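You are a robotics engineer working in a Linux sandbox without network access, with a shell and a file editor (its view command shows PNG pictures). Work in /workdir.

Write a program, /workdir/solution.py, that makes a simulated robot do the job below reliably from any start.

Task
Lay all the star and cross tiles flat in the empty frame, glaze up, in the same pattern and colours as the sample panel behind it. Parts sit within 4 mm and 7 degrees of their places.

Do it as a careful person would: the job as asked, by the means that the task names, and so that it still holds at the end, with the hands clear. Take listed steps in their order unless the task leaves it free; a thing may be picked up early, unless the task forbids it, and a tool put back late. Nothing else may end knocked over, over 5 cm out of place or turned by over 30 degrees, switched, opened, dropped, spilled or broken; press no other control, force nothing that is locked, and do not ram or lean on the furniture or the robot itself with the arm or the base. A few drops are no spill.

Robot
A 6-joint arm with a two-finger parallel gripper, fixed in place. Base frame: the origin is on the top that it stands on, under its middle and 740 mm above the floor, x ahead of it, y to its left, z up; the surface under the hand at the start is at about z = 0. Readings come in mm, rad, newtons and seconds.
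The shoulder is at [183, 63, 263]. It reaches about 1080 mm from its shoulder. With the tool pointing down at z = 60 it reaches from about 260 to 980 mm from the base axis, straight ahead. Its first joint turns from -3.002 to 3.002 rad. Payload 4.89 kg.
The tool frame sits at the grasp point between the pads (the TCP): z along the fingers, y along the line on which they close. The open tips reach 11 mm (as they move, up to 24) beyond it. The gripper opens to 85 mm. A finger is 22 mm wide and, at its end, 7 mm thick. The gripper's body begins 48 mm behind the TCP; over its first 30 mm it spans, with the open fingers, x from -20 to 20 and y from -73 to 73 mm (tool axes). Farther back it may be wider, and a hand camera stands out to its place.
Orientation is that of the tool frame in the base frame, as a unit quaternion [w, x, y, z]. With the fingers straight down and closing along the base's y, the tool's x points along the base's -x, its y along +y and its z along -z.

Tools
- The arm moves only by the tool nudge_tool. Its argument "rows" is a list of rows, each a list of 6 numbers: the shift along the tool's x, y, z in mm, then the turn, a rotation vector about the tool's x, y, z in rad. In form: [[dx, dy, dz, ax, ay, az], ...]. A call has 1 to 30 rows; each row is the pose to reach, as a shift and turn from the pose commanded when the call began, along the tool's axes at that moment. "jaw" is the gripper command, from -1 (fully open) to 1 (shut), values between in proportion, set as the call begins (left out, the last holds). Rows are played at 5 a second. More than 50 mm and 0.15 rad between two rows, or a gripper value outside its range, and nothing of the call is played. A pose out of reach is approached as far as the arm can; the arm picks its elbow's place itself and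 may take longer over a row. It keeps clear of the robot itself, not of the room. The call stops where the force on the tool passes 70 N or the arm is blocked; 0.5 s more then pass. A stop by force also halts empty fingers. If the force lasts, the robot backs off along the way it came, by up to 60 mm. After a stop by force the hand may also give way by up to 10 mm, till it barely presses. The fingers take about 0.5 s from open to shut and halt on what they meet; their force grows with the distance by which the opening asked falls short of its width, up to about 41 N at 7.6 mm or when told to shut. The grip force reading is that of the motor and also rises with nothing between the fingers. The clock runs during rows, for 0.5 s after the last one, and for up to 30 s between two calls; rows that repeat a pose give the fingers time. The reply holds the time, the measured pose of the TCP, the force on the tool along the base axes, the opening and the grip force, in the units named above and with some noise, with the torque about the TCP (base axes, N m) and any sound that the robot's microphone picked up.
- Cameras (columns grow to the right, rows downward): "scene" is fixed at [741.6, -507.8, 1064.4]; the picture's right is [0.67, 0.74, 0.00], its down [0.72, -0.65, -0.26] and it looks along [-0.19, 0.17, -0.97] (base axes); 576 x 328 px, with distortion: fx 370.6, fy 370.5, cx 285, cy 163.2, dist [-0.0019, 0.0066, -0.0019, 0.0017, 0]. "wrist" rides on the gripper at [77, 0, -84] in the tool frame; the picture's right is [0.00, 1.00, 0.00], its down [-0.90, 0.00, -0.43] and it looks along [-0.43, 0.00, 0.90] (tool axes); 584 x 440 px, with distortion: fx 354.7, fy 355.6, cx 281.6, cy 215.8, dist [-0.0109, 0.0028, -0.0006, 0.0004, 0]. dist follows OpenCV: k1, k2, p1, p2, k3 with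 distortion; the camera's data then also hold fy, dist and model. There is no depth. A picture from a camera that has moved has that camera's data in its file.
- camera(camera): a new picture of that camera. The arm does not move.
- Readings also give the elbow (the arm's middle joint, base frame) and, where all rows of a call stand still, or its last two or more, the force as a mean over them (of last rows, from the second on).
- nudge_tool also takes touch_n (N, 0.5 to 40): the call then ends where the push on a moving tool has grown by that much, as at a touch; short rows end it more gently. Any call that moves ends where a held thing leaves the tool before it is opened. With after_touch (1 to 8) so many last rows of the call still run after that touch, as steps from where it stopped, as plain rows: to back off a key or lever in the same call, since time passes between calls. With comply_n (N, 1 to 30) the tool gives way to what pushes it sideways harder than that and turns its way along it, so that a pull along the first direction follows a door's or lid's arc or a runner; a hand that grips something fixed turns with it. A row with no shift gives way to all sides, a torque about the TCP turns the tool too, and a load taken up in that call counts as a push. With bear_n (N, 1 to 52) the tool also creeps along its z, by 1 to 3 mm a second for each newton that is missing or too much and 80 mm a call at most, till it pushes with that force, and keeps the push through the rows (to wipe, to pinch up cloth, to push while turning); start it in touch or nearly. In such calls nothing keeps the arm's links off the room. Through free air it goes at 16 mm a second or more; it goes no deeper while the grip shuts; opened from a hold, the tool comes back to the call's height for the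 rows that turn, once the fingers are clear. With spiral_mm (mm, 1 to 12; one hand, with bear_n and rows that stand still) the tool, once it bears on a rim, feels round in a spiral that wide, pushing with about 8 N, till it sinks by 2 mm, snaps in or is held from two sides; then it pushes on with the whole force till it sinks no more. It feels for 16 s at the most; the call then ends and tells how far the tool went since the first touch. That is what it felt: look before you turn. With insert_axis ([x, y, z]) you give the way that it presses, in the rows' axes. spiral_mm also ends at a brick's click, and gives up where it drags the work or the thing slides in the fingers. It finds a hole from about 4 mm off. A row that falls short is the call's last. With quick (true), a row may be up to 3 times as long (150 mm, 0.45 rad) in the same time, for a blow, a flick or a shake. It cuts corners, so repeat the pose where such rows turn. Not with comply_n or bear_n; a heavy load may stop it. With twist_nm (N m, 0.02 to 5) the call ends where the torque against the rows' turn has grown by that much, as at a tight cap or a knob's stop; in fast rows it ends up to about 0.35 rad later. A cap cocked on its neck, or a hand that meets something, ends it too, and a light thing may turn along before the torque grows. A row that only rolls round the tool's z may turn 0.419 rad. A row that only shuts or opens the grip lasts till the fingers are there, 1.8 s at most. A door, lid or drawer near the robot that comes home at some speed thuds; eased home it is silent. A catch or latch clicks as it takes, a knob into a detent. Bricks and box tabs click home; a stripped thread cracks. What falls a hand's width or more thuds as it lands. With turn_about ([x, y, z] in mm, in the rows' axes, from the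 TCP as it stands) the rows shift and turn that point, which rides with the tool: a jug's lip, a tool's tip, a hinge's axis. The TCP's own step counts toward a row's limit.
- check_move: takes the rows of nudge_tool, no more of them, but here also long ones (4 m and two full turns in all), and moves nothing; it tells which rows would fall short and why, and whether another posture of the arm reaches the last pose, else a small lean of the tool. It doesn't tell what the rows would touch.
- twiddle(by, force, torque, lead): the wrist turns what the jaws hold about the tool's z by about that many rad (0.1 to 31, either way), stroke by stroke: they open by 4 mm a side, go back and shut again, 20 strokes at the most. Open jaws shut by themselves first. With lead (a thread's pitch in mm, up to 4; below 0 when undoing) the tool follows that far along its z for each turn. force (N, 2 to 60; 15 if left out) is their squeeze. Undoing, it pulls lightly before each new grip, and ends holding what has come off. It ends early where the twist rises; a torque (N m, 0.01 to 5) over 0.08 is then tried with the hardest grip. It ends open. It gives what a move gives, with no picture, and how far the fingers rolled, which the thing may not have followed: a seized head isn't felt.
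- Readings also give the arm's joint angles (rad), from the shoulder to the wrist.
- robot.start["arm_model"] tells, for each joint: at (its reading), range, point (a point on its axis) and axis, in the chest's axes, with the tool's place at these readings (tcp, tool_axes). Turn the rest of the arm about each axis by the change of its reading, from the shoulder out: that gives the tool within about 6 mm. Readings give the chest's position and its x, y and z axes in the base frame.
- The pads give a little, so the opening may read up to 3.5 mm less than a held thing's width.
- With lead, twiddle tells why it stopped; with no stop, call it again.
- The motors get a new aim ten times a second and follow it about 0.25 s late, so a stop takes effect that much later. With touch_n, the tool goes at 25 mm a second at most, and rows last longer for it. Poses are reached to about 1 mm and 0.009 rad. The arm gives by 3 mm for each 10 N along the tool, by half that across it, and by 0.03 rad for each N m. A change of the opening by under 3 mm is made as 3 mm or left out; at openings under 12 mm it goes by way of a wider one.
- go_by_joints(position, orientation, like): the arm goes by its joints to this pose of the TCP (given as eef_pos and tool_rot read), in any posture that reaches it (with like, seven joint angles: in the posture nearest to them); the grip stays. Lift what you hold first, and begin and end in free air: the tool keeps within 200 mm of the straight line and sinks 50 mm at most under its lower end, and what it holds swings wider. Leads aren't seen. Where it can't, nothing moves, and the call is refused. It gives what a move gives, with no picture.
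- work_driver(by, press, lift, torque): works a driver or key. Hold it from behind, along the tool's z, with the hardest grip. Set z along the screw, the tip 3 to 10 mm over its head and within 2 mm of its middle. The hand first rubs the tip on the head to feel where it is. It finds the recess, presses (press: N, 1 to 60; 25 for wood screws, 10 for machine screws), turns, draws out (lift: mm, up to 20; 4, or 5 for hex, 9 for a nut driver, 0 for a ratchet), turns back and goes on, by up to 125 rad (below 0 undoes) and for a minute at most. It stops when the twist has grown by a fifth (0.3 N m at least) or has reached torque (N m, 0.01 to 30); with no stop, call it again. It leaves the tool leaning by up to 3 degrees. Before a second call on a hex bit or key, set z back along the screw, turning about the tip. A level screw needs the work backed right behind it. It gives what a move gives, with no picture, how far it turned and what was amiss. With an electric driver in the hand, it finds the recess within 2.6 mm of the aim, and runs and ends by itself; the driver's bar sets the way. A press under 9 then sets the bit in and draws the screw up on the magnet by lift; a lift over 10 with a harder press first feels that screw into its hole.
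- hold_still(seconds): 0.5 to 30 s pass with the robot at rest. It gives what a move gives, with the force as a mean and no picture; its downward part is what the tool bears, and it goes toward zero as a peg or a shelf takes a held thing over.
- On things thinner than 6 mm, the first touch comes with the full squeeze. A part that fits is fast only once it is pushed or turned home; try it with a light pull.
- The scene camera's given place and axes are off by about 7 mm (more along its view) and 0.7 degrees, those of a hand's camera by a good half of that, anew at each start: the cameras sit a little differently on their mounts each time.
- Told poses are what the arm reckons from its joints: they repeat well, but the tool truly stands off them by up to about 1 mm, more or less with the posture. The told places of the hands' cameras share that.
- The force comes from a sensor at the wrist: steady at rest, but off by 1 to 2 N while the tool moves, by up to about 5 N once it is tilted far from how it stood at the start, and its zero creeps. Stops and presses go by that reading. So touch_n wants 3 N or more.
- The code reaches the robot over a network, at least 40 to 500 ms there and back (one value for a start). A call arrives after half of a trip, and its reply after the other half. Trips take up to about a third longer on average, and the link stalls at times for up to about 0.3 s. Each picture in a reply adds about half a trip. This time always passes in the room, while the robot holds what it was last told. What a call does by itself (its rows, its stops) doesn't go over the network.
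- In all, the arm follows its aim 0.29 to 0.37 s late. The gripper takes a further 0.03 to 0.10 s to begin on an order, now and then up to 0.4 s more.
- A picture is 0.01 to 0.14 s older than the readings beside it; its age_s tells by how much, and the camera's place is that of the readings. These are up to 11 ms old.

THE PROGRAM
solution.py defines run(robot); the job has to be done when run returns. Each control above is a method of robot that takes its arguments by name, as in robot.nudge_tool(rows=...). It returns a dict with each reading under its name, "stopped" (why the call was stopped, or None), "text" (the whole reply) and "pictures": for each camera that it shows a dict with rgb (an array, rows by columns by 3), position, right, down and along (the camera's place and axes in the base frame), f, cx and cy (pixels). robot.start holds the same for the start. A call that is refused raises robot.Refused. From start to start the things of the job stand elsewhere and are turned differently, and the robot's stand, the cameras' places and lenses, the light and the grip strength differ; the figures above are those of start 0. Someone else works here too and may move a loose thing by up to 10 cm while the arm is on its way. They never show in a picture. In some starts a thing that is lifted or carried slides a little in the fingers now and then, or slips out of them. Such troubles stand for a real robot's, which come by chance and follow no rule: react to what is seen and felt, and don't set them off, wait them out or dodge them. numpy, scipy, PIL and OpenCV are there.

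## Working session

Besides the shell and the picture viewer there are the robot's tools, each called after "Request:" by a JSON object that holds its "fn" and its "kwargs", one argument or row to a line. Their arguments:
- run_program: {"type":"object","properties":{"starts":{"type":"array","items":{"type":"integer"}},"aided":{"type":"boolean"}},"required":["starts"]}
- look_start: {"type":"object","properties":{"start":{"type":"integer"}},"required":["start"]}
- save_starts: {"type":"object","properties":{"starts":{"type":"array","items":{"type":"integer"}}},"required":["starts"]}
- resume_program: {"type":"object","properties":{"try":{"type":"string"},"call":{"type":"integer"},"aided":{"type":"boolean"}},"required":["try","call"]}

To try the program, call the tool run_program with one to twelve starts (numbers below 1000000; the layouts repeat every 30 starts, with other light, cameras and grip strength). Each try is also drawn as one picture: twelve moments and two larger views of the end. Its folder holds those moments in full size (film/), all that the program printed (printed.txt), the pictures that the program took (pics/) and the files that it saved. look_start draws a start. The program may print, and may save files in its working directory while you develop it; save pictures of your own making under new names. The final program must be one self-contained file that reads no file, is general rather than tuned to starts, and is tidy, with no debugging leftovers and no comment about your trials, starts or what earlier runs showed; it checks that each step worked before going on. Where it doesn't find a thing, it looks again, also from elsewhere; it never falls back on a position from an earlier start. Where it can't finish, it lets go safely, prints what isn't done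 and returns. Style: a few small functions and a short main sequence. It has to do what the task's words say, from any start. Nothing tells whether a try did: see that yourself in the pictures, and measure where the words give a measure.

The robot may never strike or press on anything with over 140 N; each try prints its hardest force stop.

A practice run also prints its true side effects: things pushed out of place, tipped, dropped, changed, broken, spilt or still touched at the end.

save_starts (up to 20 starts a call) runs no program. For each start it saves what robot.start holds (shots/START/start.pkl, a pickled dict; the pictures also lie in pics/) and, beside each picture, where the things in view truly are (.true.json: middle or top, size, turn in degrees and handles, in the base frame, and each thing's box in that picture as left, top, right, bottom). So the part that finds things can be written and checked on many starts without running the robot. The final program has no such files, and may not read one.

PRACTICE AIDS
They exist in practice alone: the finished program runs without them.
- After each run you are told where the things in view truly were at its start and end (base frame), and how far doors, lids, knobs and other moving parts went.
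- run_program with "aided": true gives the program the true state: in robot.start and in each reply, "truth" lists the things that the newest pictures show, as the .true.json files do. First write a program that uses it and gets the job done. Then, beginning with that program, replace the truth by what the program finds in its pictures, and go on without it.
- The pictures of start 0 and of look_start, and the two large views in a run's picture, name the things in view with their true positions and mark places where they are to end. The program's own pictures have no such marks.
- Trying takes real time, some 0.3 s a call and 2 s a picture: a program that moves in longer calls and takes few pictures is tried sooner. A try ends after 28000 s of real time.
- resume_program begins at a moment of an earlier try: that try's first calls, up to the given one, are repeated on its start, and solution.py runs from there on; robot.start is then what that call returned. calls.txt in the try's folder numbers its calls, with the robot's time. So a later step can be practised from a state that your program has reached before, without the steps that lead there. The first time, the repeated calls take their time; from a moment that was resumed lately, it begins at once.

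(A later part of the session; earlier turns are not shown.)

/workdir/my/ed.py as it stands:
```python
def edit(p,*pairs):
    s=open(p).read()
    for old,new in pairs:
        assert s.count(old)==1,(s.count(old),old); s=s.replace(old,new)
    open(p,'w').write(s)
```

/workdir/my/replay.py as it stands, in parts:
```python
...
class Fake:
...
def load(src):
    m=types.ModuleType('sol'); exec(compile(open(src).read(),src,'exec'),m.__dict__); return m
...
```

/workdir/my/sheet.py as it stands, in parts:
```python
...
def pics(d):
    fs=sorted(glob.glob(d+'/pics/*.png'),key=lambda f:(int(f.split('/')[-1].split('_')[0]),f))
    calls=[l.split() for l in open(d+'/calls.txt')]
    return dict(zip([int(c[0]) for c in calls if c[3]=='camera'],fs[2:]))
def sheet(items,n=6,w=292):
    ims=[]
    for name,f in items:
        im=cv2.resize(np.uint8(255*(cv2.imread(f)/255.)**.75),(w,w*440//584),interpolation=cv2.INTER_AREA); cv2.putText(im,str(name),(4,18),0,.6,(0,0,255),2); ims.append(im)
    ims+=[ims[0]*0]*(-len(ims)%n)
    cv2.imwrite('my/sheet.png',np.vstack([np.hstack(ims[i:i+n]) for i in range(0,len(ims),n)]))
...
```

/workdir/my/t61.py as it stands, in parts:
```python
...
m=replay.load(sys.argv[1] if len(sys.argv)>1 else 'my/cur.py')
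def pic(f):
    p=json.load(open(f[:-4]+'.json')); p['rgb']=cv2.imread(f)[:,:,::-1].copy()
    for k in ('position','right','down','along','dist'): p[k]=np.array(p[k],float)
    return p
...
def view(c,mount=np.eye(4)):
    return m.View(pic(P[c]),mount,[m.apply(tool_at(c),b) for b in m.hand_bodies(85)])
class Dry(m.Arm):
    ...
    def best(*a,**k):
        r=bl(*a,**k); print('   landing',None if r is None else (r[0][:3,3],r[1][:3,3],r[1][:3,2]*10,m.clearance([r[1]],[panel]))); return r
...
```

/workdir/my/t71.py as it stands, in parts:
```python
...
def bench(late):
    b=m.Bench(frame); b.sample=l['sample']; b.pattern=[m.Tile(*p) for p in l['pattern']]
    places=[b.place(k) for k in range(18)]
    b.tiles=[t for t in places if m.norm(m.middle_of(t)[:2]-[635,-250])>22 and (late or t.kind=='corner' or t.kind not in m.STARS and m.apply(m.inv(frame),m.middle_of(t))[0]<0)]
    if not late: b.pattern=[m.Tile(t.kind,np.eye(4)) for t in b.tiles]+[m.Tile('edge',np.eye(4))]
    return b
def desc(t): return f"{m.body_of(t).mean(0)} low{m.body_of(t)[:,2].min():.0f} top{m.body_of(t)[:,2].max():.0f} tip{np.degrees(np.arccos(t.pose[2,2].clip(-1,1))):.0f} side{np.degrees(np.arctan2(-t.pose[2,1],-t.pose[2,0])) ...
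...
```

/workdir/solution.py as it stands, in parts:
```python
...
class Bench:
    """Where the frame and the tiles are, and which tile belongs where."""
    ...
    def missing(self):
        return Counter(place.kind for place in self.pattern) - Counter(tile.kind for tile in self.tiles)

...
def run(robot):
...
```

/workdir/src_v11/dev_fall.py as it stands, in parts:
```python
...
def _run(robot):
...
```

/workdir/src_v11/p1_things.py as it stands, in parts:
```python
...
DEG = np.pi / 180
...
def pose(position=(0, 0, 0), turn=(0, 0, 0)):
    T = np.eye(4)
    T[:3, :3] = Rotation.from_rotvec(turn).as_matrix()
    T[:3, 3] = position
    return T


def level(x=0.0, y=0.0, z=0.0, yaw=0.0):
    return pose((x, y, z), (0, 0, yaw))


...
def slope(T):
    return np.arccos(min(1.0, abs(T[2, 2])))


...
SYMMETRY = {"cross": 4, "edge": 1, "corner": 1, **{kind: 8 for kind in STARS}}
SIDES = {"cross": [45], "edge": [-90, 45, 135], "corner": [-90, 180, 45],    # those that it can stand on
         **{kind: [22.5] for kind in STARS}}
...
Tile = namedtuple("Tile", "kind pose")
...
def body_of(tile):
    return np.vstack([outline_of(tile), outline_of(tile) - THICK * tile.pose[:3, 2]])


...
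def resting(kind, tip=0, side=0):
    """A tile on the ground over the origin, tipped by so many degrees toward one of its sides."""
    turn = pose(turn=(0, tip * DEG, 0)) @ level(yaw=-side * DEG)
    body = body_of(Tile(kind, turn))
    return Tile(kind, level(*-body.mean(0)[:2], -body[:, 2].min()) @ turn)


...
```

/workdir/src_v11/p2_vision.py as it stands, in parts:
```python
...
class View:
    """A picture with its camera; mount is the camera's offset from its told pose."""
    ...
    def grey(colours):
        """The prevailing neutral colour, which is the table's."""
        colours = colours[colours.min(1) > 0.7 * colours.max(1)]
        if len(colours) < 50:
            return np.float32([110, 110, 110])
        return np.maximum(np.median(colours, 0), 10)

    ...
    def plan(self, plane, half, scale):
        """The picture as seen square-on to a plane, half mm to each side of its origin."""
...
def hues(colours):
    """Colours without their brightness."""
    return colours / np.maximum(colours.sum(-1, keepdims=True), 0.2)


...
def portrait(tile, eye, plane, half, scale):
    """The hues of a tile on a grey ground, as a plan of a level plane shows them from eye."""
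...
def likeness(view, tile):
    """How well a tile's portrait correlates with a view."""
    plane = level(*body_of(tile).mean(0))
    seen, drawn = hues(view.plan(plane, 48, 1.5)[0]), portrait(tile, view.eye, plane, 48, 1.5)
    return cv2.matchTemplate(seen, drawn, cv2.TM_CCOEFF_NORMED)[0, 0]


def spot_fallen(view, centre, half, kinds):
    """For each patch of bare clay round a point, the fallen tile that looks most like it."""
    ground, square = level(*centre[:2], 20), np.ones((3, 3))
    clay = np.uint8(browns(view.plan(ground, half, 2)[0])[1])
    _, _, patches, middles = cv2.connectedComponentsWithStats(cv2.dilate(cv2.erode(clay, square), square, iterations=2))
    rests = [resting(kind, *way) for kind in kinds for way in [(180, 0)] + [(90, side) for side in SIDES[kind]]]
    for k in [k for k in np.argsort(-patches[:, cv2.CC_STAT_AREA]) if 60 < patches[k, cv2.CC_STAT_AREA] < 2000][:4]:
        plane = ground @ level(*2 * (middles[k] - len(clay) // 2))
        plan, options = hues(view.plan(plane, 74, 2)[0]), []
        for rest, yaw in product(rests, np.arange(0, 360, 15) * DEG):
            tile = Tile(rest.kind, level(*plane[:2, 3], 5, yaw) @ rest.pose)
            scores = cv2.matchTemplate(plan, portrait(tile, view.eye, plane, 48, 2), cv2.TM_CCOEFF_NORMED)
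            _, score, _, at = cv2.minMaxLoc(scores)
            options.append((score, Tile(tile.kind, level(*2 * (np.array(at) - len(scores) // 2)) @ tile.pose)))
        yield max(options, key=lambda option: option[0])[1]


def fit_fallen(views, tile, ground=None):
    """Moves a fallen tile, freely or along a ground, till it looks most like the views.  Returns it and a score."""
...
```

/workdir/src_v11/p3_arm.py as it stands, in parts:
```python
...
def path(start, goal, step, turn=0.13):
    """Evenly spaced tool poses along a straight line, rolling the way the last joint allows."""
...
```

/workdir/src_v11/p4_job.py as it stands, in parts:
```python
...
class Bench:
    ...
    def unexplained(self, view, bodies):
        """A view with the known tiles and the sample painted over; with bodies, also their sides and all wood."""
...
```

```bash
cd /workdir && cat my/sheet.py && cat my/t61.py && cat my/t70.py && ls runs/040_start181/pics | tr '\n' ' ' | cut -c1-1500; cat src/dev_fall.py; cat src/dev_drop.py; cat src/dev_tail.py
```

```text
"""sheet.py run first last [columns width]: the pictures of a run between two calls"""
import cv2,glob,sys,numpy as np
def pics(d):
    fs=sorted(glob.glob(d+'/pics/*.png'),key=lambda f:(int(f.split('/')[-1].split('_')[0]),f))
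    calls=[l.split() for l in open(d+'/calls.txt')]
    return dict(zip([int(c[0]) for c in calls if c[3]=='camera'],fs[2:]))
def sheet(items,n=6,w=292):
    ims=[]
    for name,f in items:
        im=cv2.resize(np.uint8(255*(cv2.imread(f)/255.)**.75),(w,w*440//584),interpolation=cv2.INTER_AREA); cv2.putText(im,str(name),(4,18),0,.6,(0,0,255),2); ims.append(im)
    ims+=[ims[0]*0]*(-len(ims)%n)
    cv2.imwrite('my/sheet.png',np.vstack([np.hstack(ims[i:i+n]) for i in range(0,len(ims),n)]))
if __name__=='__main__':
    P=pics(sys.argv[1]); a,b=map(int,sys.argv[2:4])
    sheet([(c,f) for c,f in P.items() if a<=c<=b],*map(int,sys.argv[4:]))
"""Kinematic dry run of stand_up on the state of start 50."""
import sys,glob,json,cv2,numpy as np,time,pickle
sys.path.insert(0,'my'); import replay
from sheet import pics
from scipy.spatial.transform import Rotation
np.set_printoptions(suppress=True,precision=1,linewidth=220)
m=replay.load(sys.argv[1] if len(sys.argv)>1 else 'my/cur.py')
def pic(f):
    p=json.load(open(f[:-4]+'.json')); p['rgb']=cv2.imread(f)[:,:,::-1].copy()
    for k in ('position','right','down','along','dist'): p[k]=np.array(p[k],float)
    return p
camera=pickle.load(open('my/layouts.pkl','rb'))[0]['camera']
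P=pics('runs/036_start50'); cs=sorted(P)
def tool_at(c): return m.told_pose(pic(P[c]))@m.inv(camera)
def view(c,mount=np.eye(4)):
    return m.View(pic(P[c]),mount,[m.apply(tool_at(c),b) for b in m.hand_bodies(85)])
class Dry(m.Arm):
    def __init__(s,tool,panels,hub):
        s.tool,s.panels,s.hub,s.asked,s.opening,s.stopped,s.camera,s.mount=tool,panels,hub,85,85,None,camera,np.eye(4); s.log=[]
    def follow(s,tools,opening=None,**o):
        if opening is not None: s.asked=s.opening=min(opening,85)
        s.tool=tools[-1]; return True
    def can_reach(s,*t): return True
    def grip(s,width=0.): s.asked,s.opening=max(width-14,0),width
    def sink(s): s.log.append('SINK')
if __name__=='__main__':
    mount,frame,q=m.calibrate([view(c) for c in cs[:4]],m.level(290,-535,0,np.radians(-87)))
    b=m.Bench(frame); panel=m.spot_panel(view(cs[4],mount),m.sample_guesses(frame)[0]); b.sample=panel
    b.pattern=m.CROSS_PLACES+[m.Tile(*s) for s in zip(['white','yellow','blue','blue','yellow','white'],m.STAR_PLACES)]
    b.tiles=[m.Tile(k,m.level(x,y,14,np.radians(a))) for k,x,y,a in (('white',309,-179,7),('yellow',165,-314,0),('blue',420,-315,17),('blue',177,-209,17),('yellow',505,-204,17),('edge',294,-903,-96),('cross',150,-900,0),('cross',170,-770,0))]
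    cases=[]
    for c in (186,214,242,270,299,326,354,381):
        vs=[b.unexplained(view(k,mount),True) for k in (c,c+2)]
        eye=vs[0].eye; ray=(tool_at(c)@camera)[:3,:3]@[0,-.1,1]; pt=eye+ray*(7-eye[2])/ray[2]
        t=max((m.fit_fallen(vs,t,0) for t in m.spot_fallen(vs[0],pt,70,['edge'])),key=lambda o:o[1])[0]
        cases.append((c,t.pose,tool_at(c+2)))
    pickle.dump((frame,panel,[(t.kind,t.pose) for t in b.tiles],cases),open('my/t61.pkl','wb'))
    bl=m.best_landing
    def best(*a,**k):
        r=bl(*a,**k); print('   landing',None if r is None else (r[0][:3,3],r[1][:3,3],r[1][:3,2]*10,m.clearance([r[1]],[panel]))); return r
    m.best_landing=best
    for c,T,tool in cases:
        arm=Dry(tool,[panel],frame[:3,3]); t=m.Tile('edge',T); print(c,m.middle_of(t),round(m.heading(T)/m.DEG))
        g=m.grasp
        def gr(*a):
            p=g(*a); print('   plan',p and (round(p.cost,1),p.tool[:3,3],p.tool[:3,2]*10,m.clearance([p.tool],[panel]))); return p
        m.grasp=gr; t0=time.time(); bb=m.copy(b); bb.tiles=list(b.tiles); m.stand_up(arm,bb,t,0); m.grasp=g
        print('   ',arm.log,round(time.time()-t0,1))
import sys; sys.path.insert(0,'my')
import t61; from t61 import *
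import re
L=pickle.load(open('my/layouts30.pkl','rb'))
for run in ['021_start30','021_start40','022_start33','022_start44']:
    d='runs/'+run; t61.P=pics(d); cs=sorted(t61.P); l=L[int(run[-2:])%30]
    mount,frame,q=m.calibrate([view(c) for c in cs[:4]],l['frame']); out=[]
    for line in open(d+'/log.txt'):
        r=re.match(r'\[(\d+) .*FALLEN yellow@@\[([^\]]*)\] low\S+ tip(\d+)',line)
        if not r: continue
        b=m.Bench(frame); b.sample=l['sample']; b.pattern=[m.Tile('yellow',np.eye(4))]
        c=max(k for k in cs if k<=int(r[1])); p=np.array(r[2].split(),float); b.discover(view(c,mount),p,80)
        out.append([round(np.degrees(np.arccos(t.pose[2,2].clip(-1,1)))) for t in b.tiles])
    print(run,out)
000_scene.json 000_scene.png 000_wrist.json 000_wrist.png 004_wrist.json 004_wrist.png 006_wrist.json 006_wrist.png 009_wrist.json 009_wrist.png 011_wrist.json 011_wrist.png 016_wrist.json 016_wrist.png 019_wrist.json 019_wrist.png 021_wrist.json 021_wrist.png 024_wrist.json 024_wrist.png 027_wrist.json 027_wrist.png 029_wrist.json 029_wrist.png 032_wrist.json 032_wrist.png 035_wrist.json 035_wrist.png 043_wrist.json 043_wrist.png 053_wrist.json 053_wrist.png 056_wrist.json 056_wrist.png 063_wrist.json 063_wrist.png 071_wrist.json 071_wrist.png 074_wrist.json 074_wrist.png 083_wrist.json 083_wrist.png 091_wrist.json 091_wrist.png 094_wrist.json 094_wrist.png 101_wrist.json 101_wrist.png 109_wrist.json 109_wrist.png 112_wrist.json 112_wrist.png 119_wrist.json 119_wrist.png 129_wrist.json 129_wrist.png 131_wrist.json 131_wrist.png 138_wrist.json 138_wrist.png 145_wrist.json 145_wrist.png 148_wrist.json 148_wrist.png 154_wrist.json 154_wrist.png 161_wrist.json 161_wrist.png 163_wrist.json 163_wrist.png 172_wrist.json 172_wrist.png 175_wrist.json 175_wrist.png 177_wrist.json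 177_wrist.png 179_wrist.json 179_wrist.png 181_wrist.json 181_wrist.png 184_wrist.json 184_wrist.png 186_wrist.json 186_wrist.png 188_wrist.json 188_wrist.png 190_wrist.json 190_wrist.png 192_wrist.json 192_wrist.png 195_wrist.json 195_wrist.png 197_wrist.json 197_wrist.png 199_wrist.json 199_wrist.png 201_wrist.json 201_wrist.png 204_wrist.json 204_wrist.png 206_wrist.json 206_wrist.png 208_wrist.json 208_wr

# ======== development only: stands tiles up and lays them on their faces, to practise the righting
def _upset(arm, bench, tile, side, over):
    tile = look_closely(arm, bench, tile, tile)
    if tile is None: return
    sides = [T for s in ([side] if side is not None else SIDES[tile.kind]) for T in turns_of(resting(tile.kind, 90, s))]
    def sides_for(plan):
        rises = [(s @ inv(tile.pose) @ plan.tool)[2] for s in sides]
        return [s for s, (x, y, z, _) in zip(sides, rises) if x > 0 and abs(y) < 0.1 and z < -0.42]
    plan = grasp(arm, [p for p in plan_grips(arm, bench, tile, tile) if sides_for(p)], 0)
    if plan is None: return _log("no upset grasp", _d(tile))
    bench.forget(tile)
    set_aside(arm, bench, Tile(tile.kind, inv(arm.tool) @ tile.pose), sides_for(plan)); arm.rise(HOVER)
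    up = bench.tiles.pop()
    if over:
        mirror = (0.5 ** 0.5, 0.5 ** 0.5, 0) if tile.kind == "corner" else (0, 1, 0)
        topple(arm, bench, Tile(up.kind, up.pose @ pose((0, 0, -THICK), np.pi * np.array(mirror))), 0)
    _log("UPSET", _d(up), "over" if over else "")
    look_for(arm, bench, middle_of(up))

def _run(robot):
    arm = Arm(robot); bench = Bench(find_frame(arm)); read_sample(arm, bench); survey(arm, bench)
    for kind, over in _CASES:
        tile = min((t for t in bench.tiles if t.kind == kind and lies_flat(t)), key=lambda t: abs(norm(t.pose[:2, 3]) - 600))
        _upset(arm, bench, tile, None, over)
        for n in range(5):
            down = [t for t in bench.tiles if fallen(t)]
            if not down: break
            turn_tile(arm, bench, down[0], n // 2)
        _log("RESULT", kind, over, dict(bench.missing()), [_d(t) for t in bench.tiles if not lies_flat(t)])
        if bench.missing(): survey(arm, bench)
    withdraw(arm)

# ======== development only: lets some tiles go off target, to practise the recovery
_lay0, _dropped = lay, set()
def lay(arm, bench, held, index):
    rng = np.random.default_rng([_SEED, index, int(abs(bench.sample[0, 3]) // 20)])
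    if index in _dropped or rng.random() > 0.22: return _lay0(arm, bench, held, index)
    _dropped.add(index)
    x, y = rng.uniform(-1, 1, 2) * [140, 100]
    tilt = rng.uniform(20, 50) * DEG * (held.kind in ("edge", "corner")) * -1
    spot = raised(bench.frame @ level(x, y), LAID + THICK + 10 + 20 * (tilt != 0))
    tools = [spot @ hand_pose(yaw, tilt) @ level(z=-tip_reach(arm.opening) + 6) for yaw in rng.uniform(0, 6.28, 8)]
    tool = max(tools, key=lambda T: min(clearance([T], arm.panels)[0], 40))
    if not arm.travel(tool, 110): return _lay0(arm, bench, held, index)
    _log("DROP", index, _d(Tile(held.kind, arm.tool @ held.pose)))
    arm.follow([arm.tool] * 4, arm.opening + 8)
    return held


# ======== development only
import pickle as _pk, time as _tm, traceback as _tb, builtins as _bi
np.set_printoptions(suppress=True, precision=1, linewidth=200)
_S = {"n": 0, "t": 0, "arm": None, "bench": None}
def _d(t):
    if t is None: return "None"
    if fallen(t): return f"{t.kind}@@{body_of(t).mean(0)} low{body_of(t)[:,2].min():.1f} tip{np.arccos(np.clip(t.pose[2,2],-1,1))/DEG:.0f} down{np.arctan2(-t.pose[2,1],-t.pose[2,0])/DEG:.0f} n{np.arctan2(t.pose[1,2],t.pose[0,2])/DEG:.0f}"
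    return f"{t.kind}@{t.pose[:3,3]} y{heading(t.pose)/DEG:.1f} s{slope(t.pose)/DEG:.1f}"
def _log(*a):
    with open("log.txt", "a") as f: print(f"[{_S['n']} {_S['t']:.0f}s]", *a, file=f)
class _Rec:
    def __init__(s, r): s.r, s.start, s.Refused, s.calls = r, r.start, r.Refused, []
    def __getattr__(s, name):
        def f(**k):
            out = getattr(s.r, name)(**k); _S["n"] += 1; _S["t"] = out.get("time_s", _S["t"])
            s.calls.append((name, k, {a: b for a, b in out.items() if a != "truth"}))
            if out.get("stopped"): _log("STOP", out["stopped"][:110], out["eef_pos"], out["ft_force"], out["opening"])
            for line in out["text"].split("\n"):
                if any(w in line for w in ("sound", "leant", "out of reach", "fell short", "fall short", "heard", "thud")): _log("TEXT", line[:200])
            return out
        return f
def _wrap(name, show):
    g = globals(); f = g[name]
    def w(*a, **k):
        r = f(*a, **k)
        try: show(r, *a, **k)
        except Exception: _tb.print_exc()
        return r
    g[name] = w
def _state(b, only=None):
    out = []
    for k in range(len(b.pattern)):
        c = sorted(b.tiles, key=lambda t: b.offset(t, k)[0])[:1]
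        if c and b.offset(c[0], k)[0] < 15: d, a = b.offset(c[0], k); out += [f"{k}:{d:.1f}/{a/DEG:.1f}" + ("" if lies_flat(c[0]) else "!")] * int(only in (None, k) or d > 2)
    return " ".join(out)
_wrap("calibrate", lambda r, *a: _log("calib", difference(np.eye(4), r[0]) * [1, 1, 1, 1e3, 1e3, 1e3], r[1][:3, 3], round(heading(r[1]) / DEG, 2), round(r[2], 2), len(a[0])))
_wrap("read_sample", lambda r, arm, b: _log("sample", difference(b.frame, arm.panels[0]) * [1, 1, 1, 57.3, 57.3, 57.3], [p.kind for p in b.pattern[12:]]))
_wrap("survey", lambda r, arm, b: _log("survey", len(b.tiles), dict(b.missing())))
_look_for = look_for
def look_for(arm, b, p, but=Counter()):
    was = dict(b.missing() - but); _look_for(arm, b, p, but)
    if was: _log("LOOK_FOR", p, was, "->", dict(b.missing()), [_d(t) for t in b.spare_tiles() if norm((t.pose[:3, 3] - p)[:2]) < 150])
_keep = keep_frame
def keep_frame(arm, b, v):
    n = _S["n"]; r = _keep(arm, b, v)
    if _S["n"] > n: _log("FRAME REFOUND", r, b.frame[:3, 3], round(heading(b.frame) / DEG, 2))
    return r
_wrap("hints", lambda r, arm, b: r and _log("HINTS", r))
_wrap("look_closely", lambda r, arm, b, t, p: (r is not None and lies_flat(r) and spread(r.pose, t.pose) < 3) or (r is None and not b.missing() and b.in_frame(t.pose[:3, 3])) or _log("CLOSE", _d(t), "->", _d(r)))
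_wrap("grasp", lambda r, arm, plans, n: _log("  grasp", "FAILED" if r is None else f"cost {r.cost:.1f} w {r.width} got {arm.opening} tilt {slope(r.tool)/DEG:.0f} direct {r.direct}", arm.tool[:3, 3]))
_wrap("feel_held", lambda r, arm, v, h: _log("  held", "NONE" if r is None else difference(h.pose, r.pose) * [1, 1, 1, 57.3, 57.3, 57.3], arm.opening))
_wrap("lay", lambda r, arm, b, h, i: r is None or _log("  LAY FAILED", i, arm.opening))
_wrap("set_aside", lambda r, arm, b, *a: _log("  set aside", _d(b.tiles[-1])))
_wrap("fit_fallen", lambda r, v, t, g: _log("    fit", g, _d(r[0]), round(float(r[1]), 2)))
_wrap("measure_fallen", lambda r, arm, b, t: _log("FALLEN", _d(t), "->", _d(r)))
_wrap("can_topple", lambda r, b, t: _log("  CAN TOPPLE", r))
_wrap("way_out", lambda r, arm, b, t: _log("  WAY OUT", r))
_wrap("take_neighbour", lambda r, arm, b, t: _log("  NEIGHBOUR of", _d(t), _d(b.tiles[-1])))
_wrap("slide", lambda r, arm, b, t, p, n: _log("  SLID", _d(t)))
_wrap("move_tile", lambda r, arm, b, t, i, n: _log(_d(t), "->", i, "OPEN" if i not in b.done() else "ok", _state(b, i)))
_wrap("inspect", lambda r, arm, b: _log("inspect", len(b.done()), _state(b)))
def _strip(x):
    if isinstance(x, dict): return {k: None if k == "rgb" else _strip(v) for k, v in x.items() if k != "truth"}
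    if isinstance(x, (list, tuple)): return [_strip(v) for v in x]
    return x
_run = run
def run(robot):
    rec = _Rec(robot); t0 = _tm.time()
    try: _run(rec)
    finally:
        _log("real", round(_tm.time() - t0), "cpu", round(_tm.process_time()))
        if type(robot).__name__ != "Fake": _pk.dump(_strip((robot.start, rec.calls)), open("rec.pkl", "wb"))
```

```bash
cd /workdir && python3 - <<'E'
import sys; sys.path.insert(0,'my')
from sheet import *
P=pics('runs/040_start181')
sheet([(c,P[c]) for c in (140,146,152,154,156,158,446,448,458)],3,560)
E
cat my/t66.py; cat my/t65.py; sed -n 130,142p runs/040_start181/calls.txt | cut -c1-220
```

```text
import sys; sys.path.insert(0,'my')
from sheet import *
items=[]
for s,h in ((81,261),(81,362),(82,145),(82,394),(82,423),(85,236),(88,76),(89,351)):
    P=pics(f'runs/037_start{s}'); cs=sorted(P); k=next(i for i,c in enumerate(cs) if c>h)
    items+=[(f'{s}:{c}',P[c]) for c in cs[k-1:k+2]]
sheet(items,6,270)
import numpy as np
D={50:"290 -535 -87|356 -632 94;236 -640 3;223 -438 -86;344 -431 -176|283 -436 -176;228 -499 -87;233 -579 -85;296 -635 2;346 -491 94;352 -570 93|245 -457 -87;331 -532 -86;255 -617 -86;324 -452 -87;249 -538 -132",
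80:"290 -535 -87|357 -633 93;237 -639 5;224 -439 -87;346 -431 -176|285 -435 -177;228 -498 -87;233 -579 -87;297 -633 3;348 -492 94;353 -572 93|248 -458 -87;332 -533 -86;256 -617 -87;327 -453 -87;252 -538 -132",
81:"522 -237 1|622 -174 -179;622 -298 92;422 -177 -91;423 -299 1|422 -238 -89;483 -297 0;563 -297 0;481 -179 -179;561 -177 -180;622 -236 91|441 -277 1;521 -198 1;602 -276 46;441 -199 46;522 -278 0",
82:"534 252 -1|635 312 179;633 191 87;433 195 -1;434 313 -93|434 254 -91;493 194 -1;633 251 89;495 313 180;574 192 -1;575 312 179|455 214 -2;535 291 -1;614 212 -1;455 293 0;535 213 -1",
83:"525 260 2|623 323 -178;627 204 92;427 196 2;423 317 -88|487 199 2;425 257 -88;567 202 2;563 321 -178;484 318 -178;624 265 92|446 219 -42;525 300 47;607 222 2;443 299 2;527 220 2",
84:"527 171 2|424 228 -89;626 234 -178;428 108 2;630 113 92|426 169 -88;488 110 1;568 112 2;485 230 -178;628 174 92;566 232 -179|447 129 -44;525 210 1;607 133 -44;445 208 46;527 131 1",
85:"210 536 47|233 650 -133;323 568 137;186 422 47;97 504 -43|142 463 -43;227 466 46;281 524 47;139 548 -133;194 606 -133;278 609 137|184 449 2;180 565 47;295 567 3;126 505 47;241 508 47",
86:"190 557 41|226 668 -139;305 577 131;153 444 42;75 537 -50|115 492 -49;198 485 41;258 538 41;121 576 -139;181 628 -139;265 622 131|157 474 42;164 586 41;277 579 -5;103 536 40;215 527 86",
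87:"541 238 1|641 300 -179;641 180 90;439 298 -90;440 177 1|501 179 1;441 237 -89;582 179 1;580 298 -179;500 297 -179;641 240 92|461 198 -44;541 277 1;621 201 1;459 277 1;541 199 46",
88:"539 256 1|638 317 -180;437 315 -90;639 197 91;440 194 0|440 254 -89;500 195 0;579 196 1;578 316 -179;498 315 -179;638 257 92|460 215 -45;538 297 1;618 217 1;459 295 1;538 216 1",
89:"270 -528 -91|328 -630 88;335 -429 179;208 -627 -2;212 -426 -92|273 -427 178;211 -486 -92;210 -566 -92;332 -490 88;269 -628 -2;331 -570 88|234 -447 -91;231 -526 -91;230 -606 -91;313 -449 -92;311 -529 -92"}
P=[[(a*100.5,b*60.5) for a in(-1,1) for b in(-1,1)],[(a*40,b*60) for a in(-1,1) for b in(-1,1)]+[(100,0),(-100,0)],[(a*80,b*40) for a in(-1,0,1) for b in(-1,1)]]
for k,s in D.items():
    f,*g=s.split('|'); x,y,a=map(float,f.split()); c,sn=np.cos(np.radians(a)),np.sin(np.radians(a)); e=[];r=[];used=set()
    for grp,pl,per in zip(g,P,(90,90,45)):
        for t in grp.split(';'):
            u,v,w=map(float,t.split()); p=np.array([c*(u-x)+sn*(v-y),-sn*(u-x)+c*(v-y)]); d=np.linalg.norm(np.array(pl)-p,axis=1)
            e.append(d.min()); used.add(pl[d.argmin()]); r.append(abs((w-a+per/2)%per-per/2))
    print(k,'places',len(used),'worst mm %.1f'%max(e),'worst deg',max(r))
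130 265.5 s camera
131 268.9 s nudge_tool
132 269.6 s camera
133 270.3 s check_move
134 272.4 s nudge_tool
135 275.8 s nudge_tool
136 277.6 s nudge_tool
137 280.1 s nudge_tool
138 281.5 s hold_still
139 283.3 s nudge_tool
140 284.0 s camera
141 287.1 s nudge_tool
142 287.9 s camera
```

View /workdir/my/sheet.png

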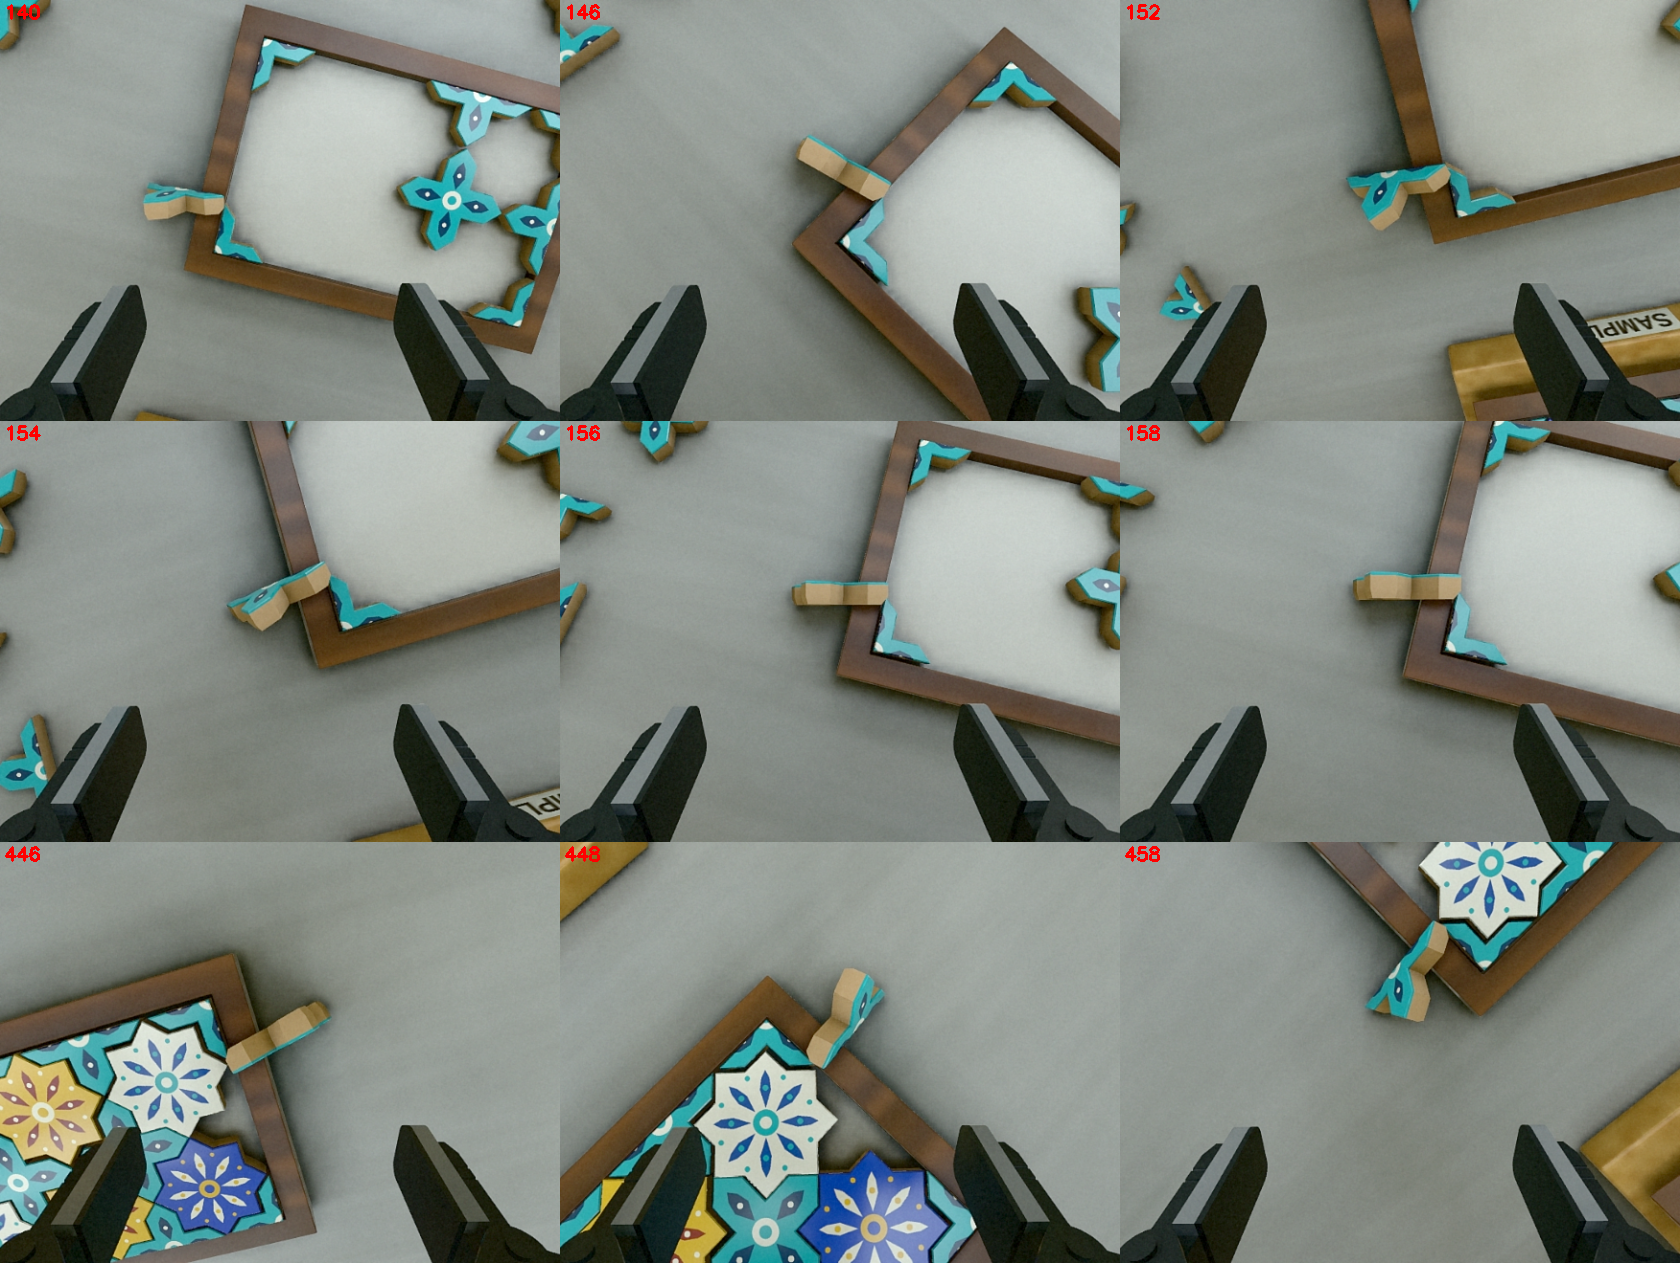

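```bash
cd /workdir && cat src/p1_things.py src/p2_vision.py src/p3_arm.py src/p4_job.py > my/new.py && cat > my/t72.py <<'E'
import sys; sys.path.insert(0,'my')
from t71 import *
from multiprocessing import Pool
def job(pair):
    b=bench(pair[0]>400); vs=[b.unexplained(view(c,mount),True) for c in pair]
    out=[]
    for side in range(-180,180,30):
        m.SIDES['edge']=[side]
        for v in vs:
            for t in list(m.spot_fallen(v,point,70,['edge']))[:1]:
                if m.slope(t.pose)<.8: continue
                f,s=m.fit_fallen(vs,t,None); out.append((round(float(s)+.05,2),side,round(float(m.likeness(v,t)),2),desc(f)))
    return pair,sorted(out)[::-1][:4]
if __name__=='__main__':
    with Pool(5) as p:
        for pair,o in p.map(job,((152,154),(156,158),(446,448),(458,460),(464,466))):
            print(pair); [print('  ',x) for x in o]
E
nproc; time OMP_NUM_THREADS=1 python3 my/t72.py my/new.py
```

```text
2
(152, 154)
   (0.84, -60, 0.58, '[ 714.4 -257.5   31.5] low-1 top53 tip78 side-60 n-120')
   (0.84, -60, 0.56, '[ 714.5 -257.6   31.3] low-1 top52 tip78 side-61 n-121')
   (0.83, -30, 0.54, '[ 714.4 -257.4   31. ] low-1 top52 tip78 side-60 n-120')
   (0.83, -90, 0.57, '[ 714.4 -257.4   31. ] low-1 top52 tip78 side-60 n-120')
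(156, 158)
   (0.82, 60, 0.73, '[ 712.5 -251.9   28.3] low8 top61 tip93 side58 n-108')
   (0.82, 60, 0.72, '[ 712.  -251.1   27.9] low8 top60 tip95 side59 n-107')
   (0.81, -60, 0.7, '[ 720.4 -257.3   38.7] low3 top58 tip80 side-51 n-121')
   (0.8, -60, 0.73, '[ 718.6 -256.5   37.7] low0 top55 tip81 side-46 n-121')
(446, 448)
   (0.84, -60, 0.71, '[ 714.7 -257.6   31.3] low-0 top53 tip78 side-61 n-120')
   (0.82, -90, 0.65, '[ 715.1 -258.    30.6] low-1 top52 tip77 side-62 n-121')
   (0.72, -180, 0.67, '[ 700.1 -249.    25.7] low-15 top53 tip82 side-152 n-119')
   (0.7, 90, 0.58, '[ 706.5 -251.5   27.1] low4 top51 tip85 side76 n-118')
(458, 460)
   (0.86, -30, 0.51, '[ 717.9 -254.3   27.8] low-6 top48 tip65 side-53 n-110')
   (0.86, -30, 0.45, '[ 717.8 -254.5   28.3] low-4 top49 tip65 side-57 n-112')
   (0.86, -60, 0.53, '[ 716.8 -254.4   32.8] low-1 top53 tip66 side-54 n-110')
   (0.86, -60, 0.45, '[ 716.7 -254.6   35.6] low2 top56 tip67 side-54 n-110')
(464, 466)
   (0.82, -60, 0.46, '[ 717.  -254.7   25.5] low-7 top46 tip64 side-58 n-112')
   (0.81, -60, 0.4, '[ 717.  -254.7   31.4] low-1 top52 tip65 side-56 n-111')
   (0.81, -90, 0.44, '[ 716.9 -254.7   24.9] low-7 top46 tip64 side-58 n-112')
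   (0.8, -30, 0.41, '[ 717.7 -255.2   23.8] low-9 top44 tip64 side-55 n-111')
real	1m46.031s
user	3m26.704s
sys	0m0.246s
```

```bash
cd /workdir && cat my/replay.py; for r in $(ls runs | cut -d_ -f1 | sort -u); do n=$(ls -d runs/${r}_* 2>/dev/null| wc -l); k=$(ls runs/${r}_*/rec.pkl 2>/dev/null | wc -l); f=$(cat runs/${r}_*/log.txt 2>/dev/null | grep -c FALLEN); l=$(cat runs/${r}_*/log.txt 2>/dev/null | grep -c LOOK_FOR); echo "$r n=$n rec=$k fallen=$f lookfor=$l"; done | paste - - ; ls runs/040_start181 runs/033* | head -40; df -h /workdir | tail -1
```

```text
"""Replays a recorded run offline."""
import pickle,sys,types,glob,cv2,numpy as np
class Refused(Exception): pass
class End(BaseException): pass
def record(d):
    start,calls=pickle.load(open(d+'/rec.pkl','rb'))
    files=sorted(glob.glob(d+'/pics/*.png'),key=lambda f:(int(f.split('/')[-1].split('_')[0]),f))
    rd=lambda f:cv2.imread(f)[:,:,::-1].copy()
    for f in files[:2]: start['pictures'][f.split('_')[-1][:-4]]['rgb']=rd(f)
    it=iter(files[2:])
    for name,k,out in calls:
        for p in (out.get('pictures') or {}).values():
            f=next(it,None)
            if f: p['rgb']=rd(f); p['file']=f
    def arr(p):
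        for k in ('position','right','down','along','dist'): p[k]=np.array(p[k],float)
    for p in start['pictures'].values(): arr(p)
    for c in calls:
        for p in (c[2].get('pictures') or {}).values(): arr(p)
    return start,calls
class Fake:
    Refused=Refused
    def __init__(s,d,upto=None):
        s.start,s.calls=record(d); s.i=0; s.upto=upto or len(s.calls)
    def __getattr__(s,name):
        def f(**k):
            if s.i>=s.upto or s.calls[s.i][0]!=name: raise End(s.i)
            s.i+=1; return s.calls[s.i-1][2]
        return f
def load(src):
    m=types.ModuleType('sol'); exec(compile(open(src).read(),src,'exec'),m.__dict__); return m
def state(d,upto,src=None,quiet=True):
    """(module, locals) at the moment the program asks for call upto+1"""
    m=load(src or d+'/solution.py')
    if quiet: m._log=lambda *a:None
    fake=Fake(d,upto)
    try: m.run(fake)
    except End as e:
        tb=e.__traceback__; L={'calls':fake.calls,'at':e.args[0]}
        while tb:
            L.update(tb.tb_frame.f_locals); tb=tb.tb_next
        return m,L
    return m,None
def view_at(m,arm,calls,c):
    p=calls[c-1][2]['pictures']['wrist']; tool=m.told_pose(p)@m.inv(arm.camera)
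    op=[k[2]['opening'] for k in calls[:c] if 'opening' in k[2]][-1]
    return m.View(p,arm.mount,[m.apply(tool,b) for b in m.hand_bodies(op)])
def draw(v,pts=(),z=1.5,gamma=.75):
    im=cv2.resize(v.picture['rgb'][:,:,::-1],None,fx=z,fy=z,interpolation=cv2.INTER_CUBIC); im=np.uint8(255*(im/255.)**gamma)
    for P,col in pts:
        for px in (v.project(P) if P.shape[1]==3 else P): cv2.circle(im,tuple(np.int32(np.clip((px*z+(z-1)/2),-1e4,1e4)*16)),18,col,-1,shift=4)
    cs,_=cv2.findContours(cv2.resize(v.clear,None,fx=z,fy=z,interpolation=cv2.INTER_NEAREST),cv2.RETR_LIST,cv2.CHAIN_APPROX_NONE); cv2.drawContours(im,cs,-1,(255,0,255),1)
    return im
002 n=1 rec=0 fallen=0 lookfor=0	003 n=1 rec=0 fallen=0 lookfor=0
004 n=1 rec=0 fallen=0 lookfor=0	005 n=1 rec=0 fallen=0 lookfor=0
006 n=1 rec=0 fallen=0 lookfor=0	007 n=4 rec=4 fallen=0 lookfor=0
008 n=1 rec=0 fallen=0 lookfor=0	009 n=1 rec=0 fallen=0 lookfor=0
010 n=4 rec=4 fallen=0 lookfor=0	011 n=2 rec=2 fallen=0 lookfor=0
012 n=1 rec=0 fallen=0 lookfor=0	013 n=1 rec=0 fallen=0 lookfor=0
014 n=4 rec=4 fallen=0 lookfor=0	015 n=4 rec=4 fallen=0 lookfor=0
016 n=1 rec=1 fallen=0 lookfor=0	017 n=1 rec=1 fallen=0 lookfor=0
018 n=4 rec=4 fallen=0 lookfor=0	019 n=1 rec=1 fallen=0 lookfor=0
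020 n=8 rec=8 fallen=0 lookfor=2	021 n=8 rec=8 fallen=30 lookfor=52
022 n=8 rec=8 fallen=76 lookfor=60	023 n=1 rec=1 fallen=0 lookfor=0
024 n=1 rec=1 fallen=0 lookfor=0	025 n=1 rec=1 fallen=0 lookfor=0
026 n=1 rec=1 fallen=4 lookfor=3	027 n=1 rec=1 fallen=2 lookfor=2
028 n=12 rec=12 fallen=2 lookfor=9	029 n=10 rec=10 fallen=0 lookfor=1
030 n=1 rec=1 fallen=0 lookfor=3	031 n=12 rec=12 fallen=0 lookfor=3
033 n=12 rec=12 fallen=2 lookfor=4	034 n=10 rec=10 fallen=0 lookfor=5
035 n=10 rec=0 fallen=0 lookfor=0	036 n=10 rec=0 fallen=0 lookfor=0
037 n=11 rec=0 fallen=0 lookfor=0	038 n=12 rec=0 fallen=0 lookfor=0
039 n=1 rec=0 fallen=0 lookfor=0	040 n=10 rec=0 fallen=0 lookfor=0
runs/033_start100:
calls.txt
film
film.png
log.txt
pics
printed.txt
rec.pkl
solution.py

runs/033_start103:
calls.txt
film
film.png
log.txt
pics
printed.txt
rec.pkl
solution.py

runs/033_start105:
calls.txt
film
film.png
log.txt
pics
printed.txt
rec.pkl
solution.py

runs/033_start107:
calls.txt
film
film.png
log.txt
pics
printed.txt
rec.pkl
solution.py

/dev/vda        252G  6.8G   75G   9% /
```

```bash
cd /workdir && mkdir -p my/ds && cat > my/t73.py <<'E'
"""Collects the close searches of recorded runs."""
import sys,glob,re,pickle,os,numpy as np,time
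sys.path.insert(0,'my'); import replay
from multiprocessing import Pool
def job(d):
    marks=[int(re.match(r'\[(\d+)',l)[1]) for l in open(d+'/log.txt') if 'LOOK_FOR' in l or 'FALLEN' in l]
    if not marks: return d,0
    m=replay.load(d+'/solution.py'); m._log=lambda *a:None; out=[]; fake=replay.Fake(d,marks[-1]+1)
    m.time=type('T',(),{'sleep':staticmethod(lambda s:None)})
    old=m.Bench.discover
    def discover(s,view,centre,half,*a,**k):
        before=list(s.tiles); use=bool(s.missing()) and np.linalg.norm(view.eye-centre)<320
        r=old(s,view,centre,half,*a,**k)
        if use: out.append(dict(run=d,call=fake.i,file=view.picture['file'],mount=view.mount,clear=np.packbits(view.clear),centre=np.array(centre),half=half,frame=s.frame,sample=s.sample,
            pattern=[tuple(p) for p in s.pattern],tiles=[tuple(t) for t in before],found=[tuple(t) for t in s.tiles[len(before):]]))
        return r
    m.Bench.discover=discover
    try: m._run(fake) if False else m.run(fake)
    except replay.End: pass
    except Exception as e: print(d,'ERR',repr(e))
    pickle.dump(out,open('my/ds/'+d[5:]+'.pkl','wb')); return d,len(out),fake.i,marks[-1]
if __name__=='__main__':
    ds=[d for r in ('022','026','027','028','029','030','031','033','034','021') for d in sorted(glob.glob(f'runs/{r}_*'))]
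    with Pool(2) as p:
        for r in p.imap_unordered(job,ds):
            if r[1]: print(r,flush=True)
E
OMP_NUM_THREADS=1 OPENBLAS_NUM_THREADS=1 timeout 3000 python3 my/t73.py > my/t73.out 2>&1; cat my/t73.out
```

```text
Still running in the background as job /tmp/bash_jobs.1000/ebefd1a44811 (pid 15037).
```

```bash
cd /workdir && cat my/t73.out | tr '\n' ' ' | sed 's/runs\///g' | cut -c1-3000
```

```text
('022_start33', 8, 431, 430) ('022_start37', 6, 483, 482) ('022_start38', 11, 471, 470) ('022_start40', 8, 526, 525) ('022_start44', 9, 551, 550) ('022_start45', 24, 230, 229) ('022_start48', 5, 196, 195) ('026_start49', 2, 4, 57) ('027_start45', 6, 8, 32) ('028_start63', 1, 128, 127) ('028_start64', 2, 151, 150) ('028_start65', 3, 243, 242) ('028_start67', 2, 299, 298) ('028_start69', 4, 258, 257) ('028_start70', 3, 204, 203) ('029_start73', 1, 292, 291) ('030_start73', 1, 3, 37) ('031_start101', 3, 355, 354) ('031_start76', 5, 264, 263) ('033_start108', 2, 298, 297) ('033_start129', 3, 440, 439) ('034_start121', 2, 329, 328) ('022_start49', 16, 985, 985) ('034_start124', 2, 25, 24) ('034_start122', 2, 344, 343) ('034_start127', 2, 155, 154) ('021_start31', 7, 421, 420) ('021_start30', 7, 437, 436) ('021_start35', 2, 251, 250) ('021_start34', 7, 461, 460) ('021_start36', 4, 148, 147) ('021_start42', 1, 79, 78) ('021_start40', 13, 732, 731) ('021_start44', 12, 672, 671) Not done: tiles not in place: edge 030_start73 ERR AttributeError("'NoneType' object has no attribute 'pose'") 
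```

```bash
cd /workdir && python3 - <<'E'
import sys; sys.path.insert(0,'my')
from ed import edit
edit('src/p2_vision.py',
('''    """For each patch of bare clay round a point, the fallen tile that looks most like it."""''',
 '''    """For each patch of bare clay round a point, the few fallen tiles that look most like it.

    A tile that is propped on something may stand at any angle, not just on one of its sides.
    """'''),
('''    rests = [resting(kind, *way) for kind in kinds for way in [(180, 0)] + [(90, side) for side in SIDES[kind]]]
''','''    rests = [resting(kind, 180) for kind in kinds]
    rests += [resting(kind, 90, side) for kind in kinds for side in np.arange(0, 360 / SYMMETRY[kind], 22.5)]
'''),
('''        plan, options = hues(view.plan(plane, 74, 2)[0]), []
        for rest, yaw in product(rests, np.arange(0, 360, 15) * DEG):
            tile = Tile(rest.kind, level(*plane[:2, 3], 5, yaw) @ rest.pose)
            scores = cv2.matchTemplate(plan, portrait(tile, view.eye, plane, 48, 2), cv2.TM_CCOEFF_NORMED)
            _, score, _, at = cv2.minMaxLoc(scores)
            options.append((score, Tile(tile.kind, level(*2 * (np.array(at) - len(scores) // 2)) @ tile.pose)))
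        yield max(options, key=lambda option: option[0])[1]
''','''        plan = hues(view.plan(plane, 74, 2)[0])

        def match(rest, yaw):
            tile = Tile(rest.kind, level(*plane[:2, 3], 5, yaw) @ rest.pose)
            scores = cv2.matchTemplate(plan, portrait(tile, view.eye, plane, 48, 2), cv2.TM_CCOEFF_NORMED)
            _, score, _, at = cv2.minMaxLoc(scores)
            return Tile(tile.kind, level(*2 * (np.array(at) - len(scores) // 2)) @ tile.pose), score

        options = [max((match(rest, yaw) for yaw in np.arange(0, 360, 15) * DEG), key=lambda o: o[1]) for rest in rests]
        yield [tile for tile, _ in sorted(options, key=lambda option: -option[1])[:6]]
'''))
E
cat src/p1_things.py src/p2_vision.py src/p3_arm.py src/p4_job.py > my/new.py
cat > my/ds.py <<'E'
import sys,glob,pickle,time; sys.path.insert(0,'my')
import t61; from t61 import *
def entries():
    return [e for f in sorted(glob.glob('my/ds/*.pkl')) for e in pickle.load(open(f,'rb'))]
def setup(e):
    b=m.Bench(e['frame']); b.sample=e['sample']; b.pattern=[m.Tile(*p) for p in e['pattern']]; b.tiles=[m.Tile(*t) for t in e['tiles']]
    v=m.View(pic(e['file']),e['mount']); v.clear=np.unpackbits(e['clear']).reshape(v.clear.shape)
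    rgb=np.float32(v.picture['rgb']); v.rgb=rgb/v.grey(rgb[v.clear>0][::7]); return b,v
def desc(t):
    t=m.Tile(*t); B=m.body_of(t); c=B.mean(0)
    return f"{t.kind}[{c[0]:.0f} {c[1]:.0f} {c[2]:.0f}] low{B[:,2].min():.0f} tip{np.degrees(np.arccos(t.pose[2,2].clip(-1,1))):.0f}"+(f" s{np.degrees(np.arctan2(-t.pose[2,1],-t.pose[2,0])):.0f} n{np.degrees(np.arctan2(t.pose[1,2],t.pose[0,2])):.0f}" if abs(t.pose[2,2])<.9 else '')
E
cat > my/t74.py <<'E'
import sys; sys.path.insert(0,'my')
from t71 import *
for c in (140,146,148,150,152,154,156,158,438,440,442,444,446,448,456,458,460,462,464,466):
    b=bench(c>400); v=b.unexplained(view(c,mount),True); t0=time.time()
    for R in list(m.spot_fallen(v,point,70,['edge']))[:1]:
        t1=time.time(); F=[m.fit_fallen([v],t) for t in R]; best=max(F,key=lambda f:f[1])
        print(c,np.array([100*m.likeness(v,t) for t in R]).round(),np.array([100*f[1]+5 for f in F]).round(),desc(best[0]),round(t1-t0,1),round(time.time()-t1,1))
E
OMP_NUM_THREADS=1 python3 my/t74.py my/new.py
```

```text
140 [75. 71. 75. 71. 64. 69.] [84. 91. 87. 90. 79. 86.] [ 713.9 -256.9   33.3] low1 top54 tip79 side-59 n-119 0.8 6.9
146 [85. 70. 68. 63. 71. 69.] [89. 79. 84. 83. 87. 78.] [ 711.7 -253.    23. ] low6 top59 tip91 side47 n-105 0.8 6.1
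148 [33. 53. 49. 15. 49. 32.] [77. 77. 57. 74. 53. 47.] [ 714.9 -256.4   29.3] low-2 top51 tip77 side-62 n-121 0.8 6.0
150 [44. 41. 45. 41. 44. 43.] [57. 55. 56. 49. 63. 49.] [ 715.1 -258.1   20.4] low-11 top42 tip78 side-61 n-121 0.9 5.6
152 [66. 44. 59. 37. 57. 55.] [85. 85. 70. 71. 85. 59.] [ 719.1 -255.4   22.4] low-10 top43 tip77 side-58 n-119 0.8 6.2
154 [58. 57. 61. 54. 58. 56.] [73. 73. 77. 73. 67. 69.] [ 712.1 -256.4   40.9] low21 top79 tip83 side41 n-126 0.8 5.3
156 [78. 68. 73. 73. 66. 70.] [82. 81. 75. 78. 77. 71.] [ 715.4 -254.9   24.1] low6 top59 tip92 side51 n-106 0.8 6.7
158 [65. 75. 70. 64. 72. 68.] [80. 80. 74. 76. 76. 71.] [ 716.  -255.5   24. ] low6 top59 tip91 side51 n-105 0.8 5.9
438 [59. 48. 34. 58. 35. 56.] [87. 80. 68. 72. 71. 61.] [ 715.1 -256.8   26.9] low-4 top48 tip77 side-62 n-121 0.9 6.3
440 [52. 51. 49. 52. 51. 47.] [66. 70. 59. 72. 55. 58.] [ 715.8 -258.1   17.9] low-13 top40 tip77 side-63 n-121 0.8 6.1
442 [63. 37. 45. 49. 59. 44.] [88. 71. 74. 85. 73. 76.] [ 714.6 -257.5   31.4] low-1 top52 tip77 side-59 n-119 0.9 5.4
444 [70. 67. 64. 70. 60. 64.] [71. 72. 71. 74. 72. 66.] [ 710.2 -249.7   47.2] low7 top75 tip87 side-155 n-119 0.8 6.0
446 [72. 71. 69. 68. 54. 62.] [77. 75. 72. 74. 75. 75.] [ 707.9 -249.8   25. ] low8 top62 tip92 side133 n-135 0.7 5.8
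448 [67. 70. 69. 65. 63. 71.] [84. 92. 87. 83. 86. 86.] [ 714.6 -257.2   29.5] low-4 top50 tip78 side-57 n-119 0.9 5.4
456 [40. 40. 43. 41. 43. 42.] [62. 57. 57. 59. 64. 68.] [ 714.1 -252.2   24.1] low-15 top49 tip71 side-33 n-102 0.7 5.9
458 [43. 49. 41. 48. 46. 43.] [68. 75. 66. 76. 67. 73.] [ 714.4 -253.4   50. ] low10 top75 tip73 side-33 n-100 0.7 6.2
460 [49. 42. 53. 49. 49. 50.] [86. 71. 84. 75. 74. 87.] [ 717.2 -254.6   32.5] low-1 top53 tip66 side-55 n-111 1.0 6.5
462 [41. 41. 42. 40. 34. 40.] [59. 57. 61. 55. 48. 77.] [ 717.2 -254.6   26.5] low-6 top47 tip65 side-56 n-112 0.9 6.9
464 [50. 49. 47. 47. 50. 46.] [74. 68. 69. 74. 76. 75.] [ 716.  -255.6   54.2] low31 top94 tip75 side36 n-129 0.8 5.8
466 [39. 40. 40. 42. 40. 42.] [62. 56. 64. 57. 59. 62.] [ 716.6 -253.    43.6] low3 top71 tip74 side-28 n-101 0.7 5.8
```

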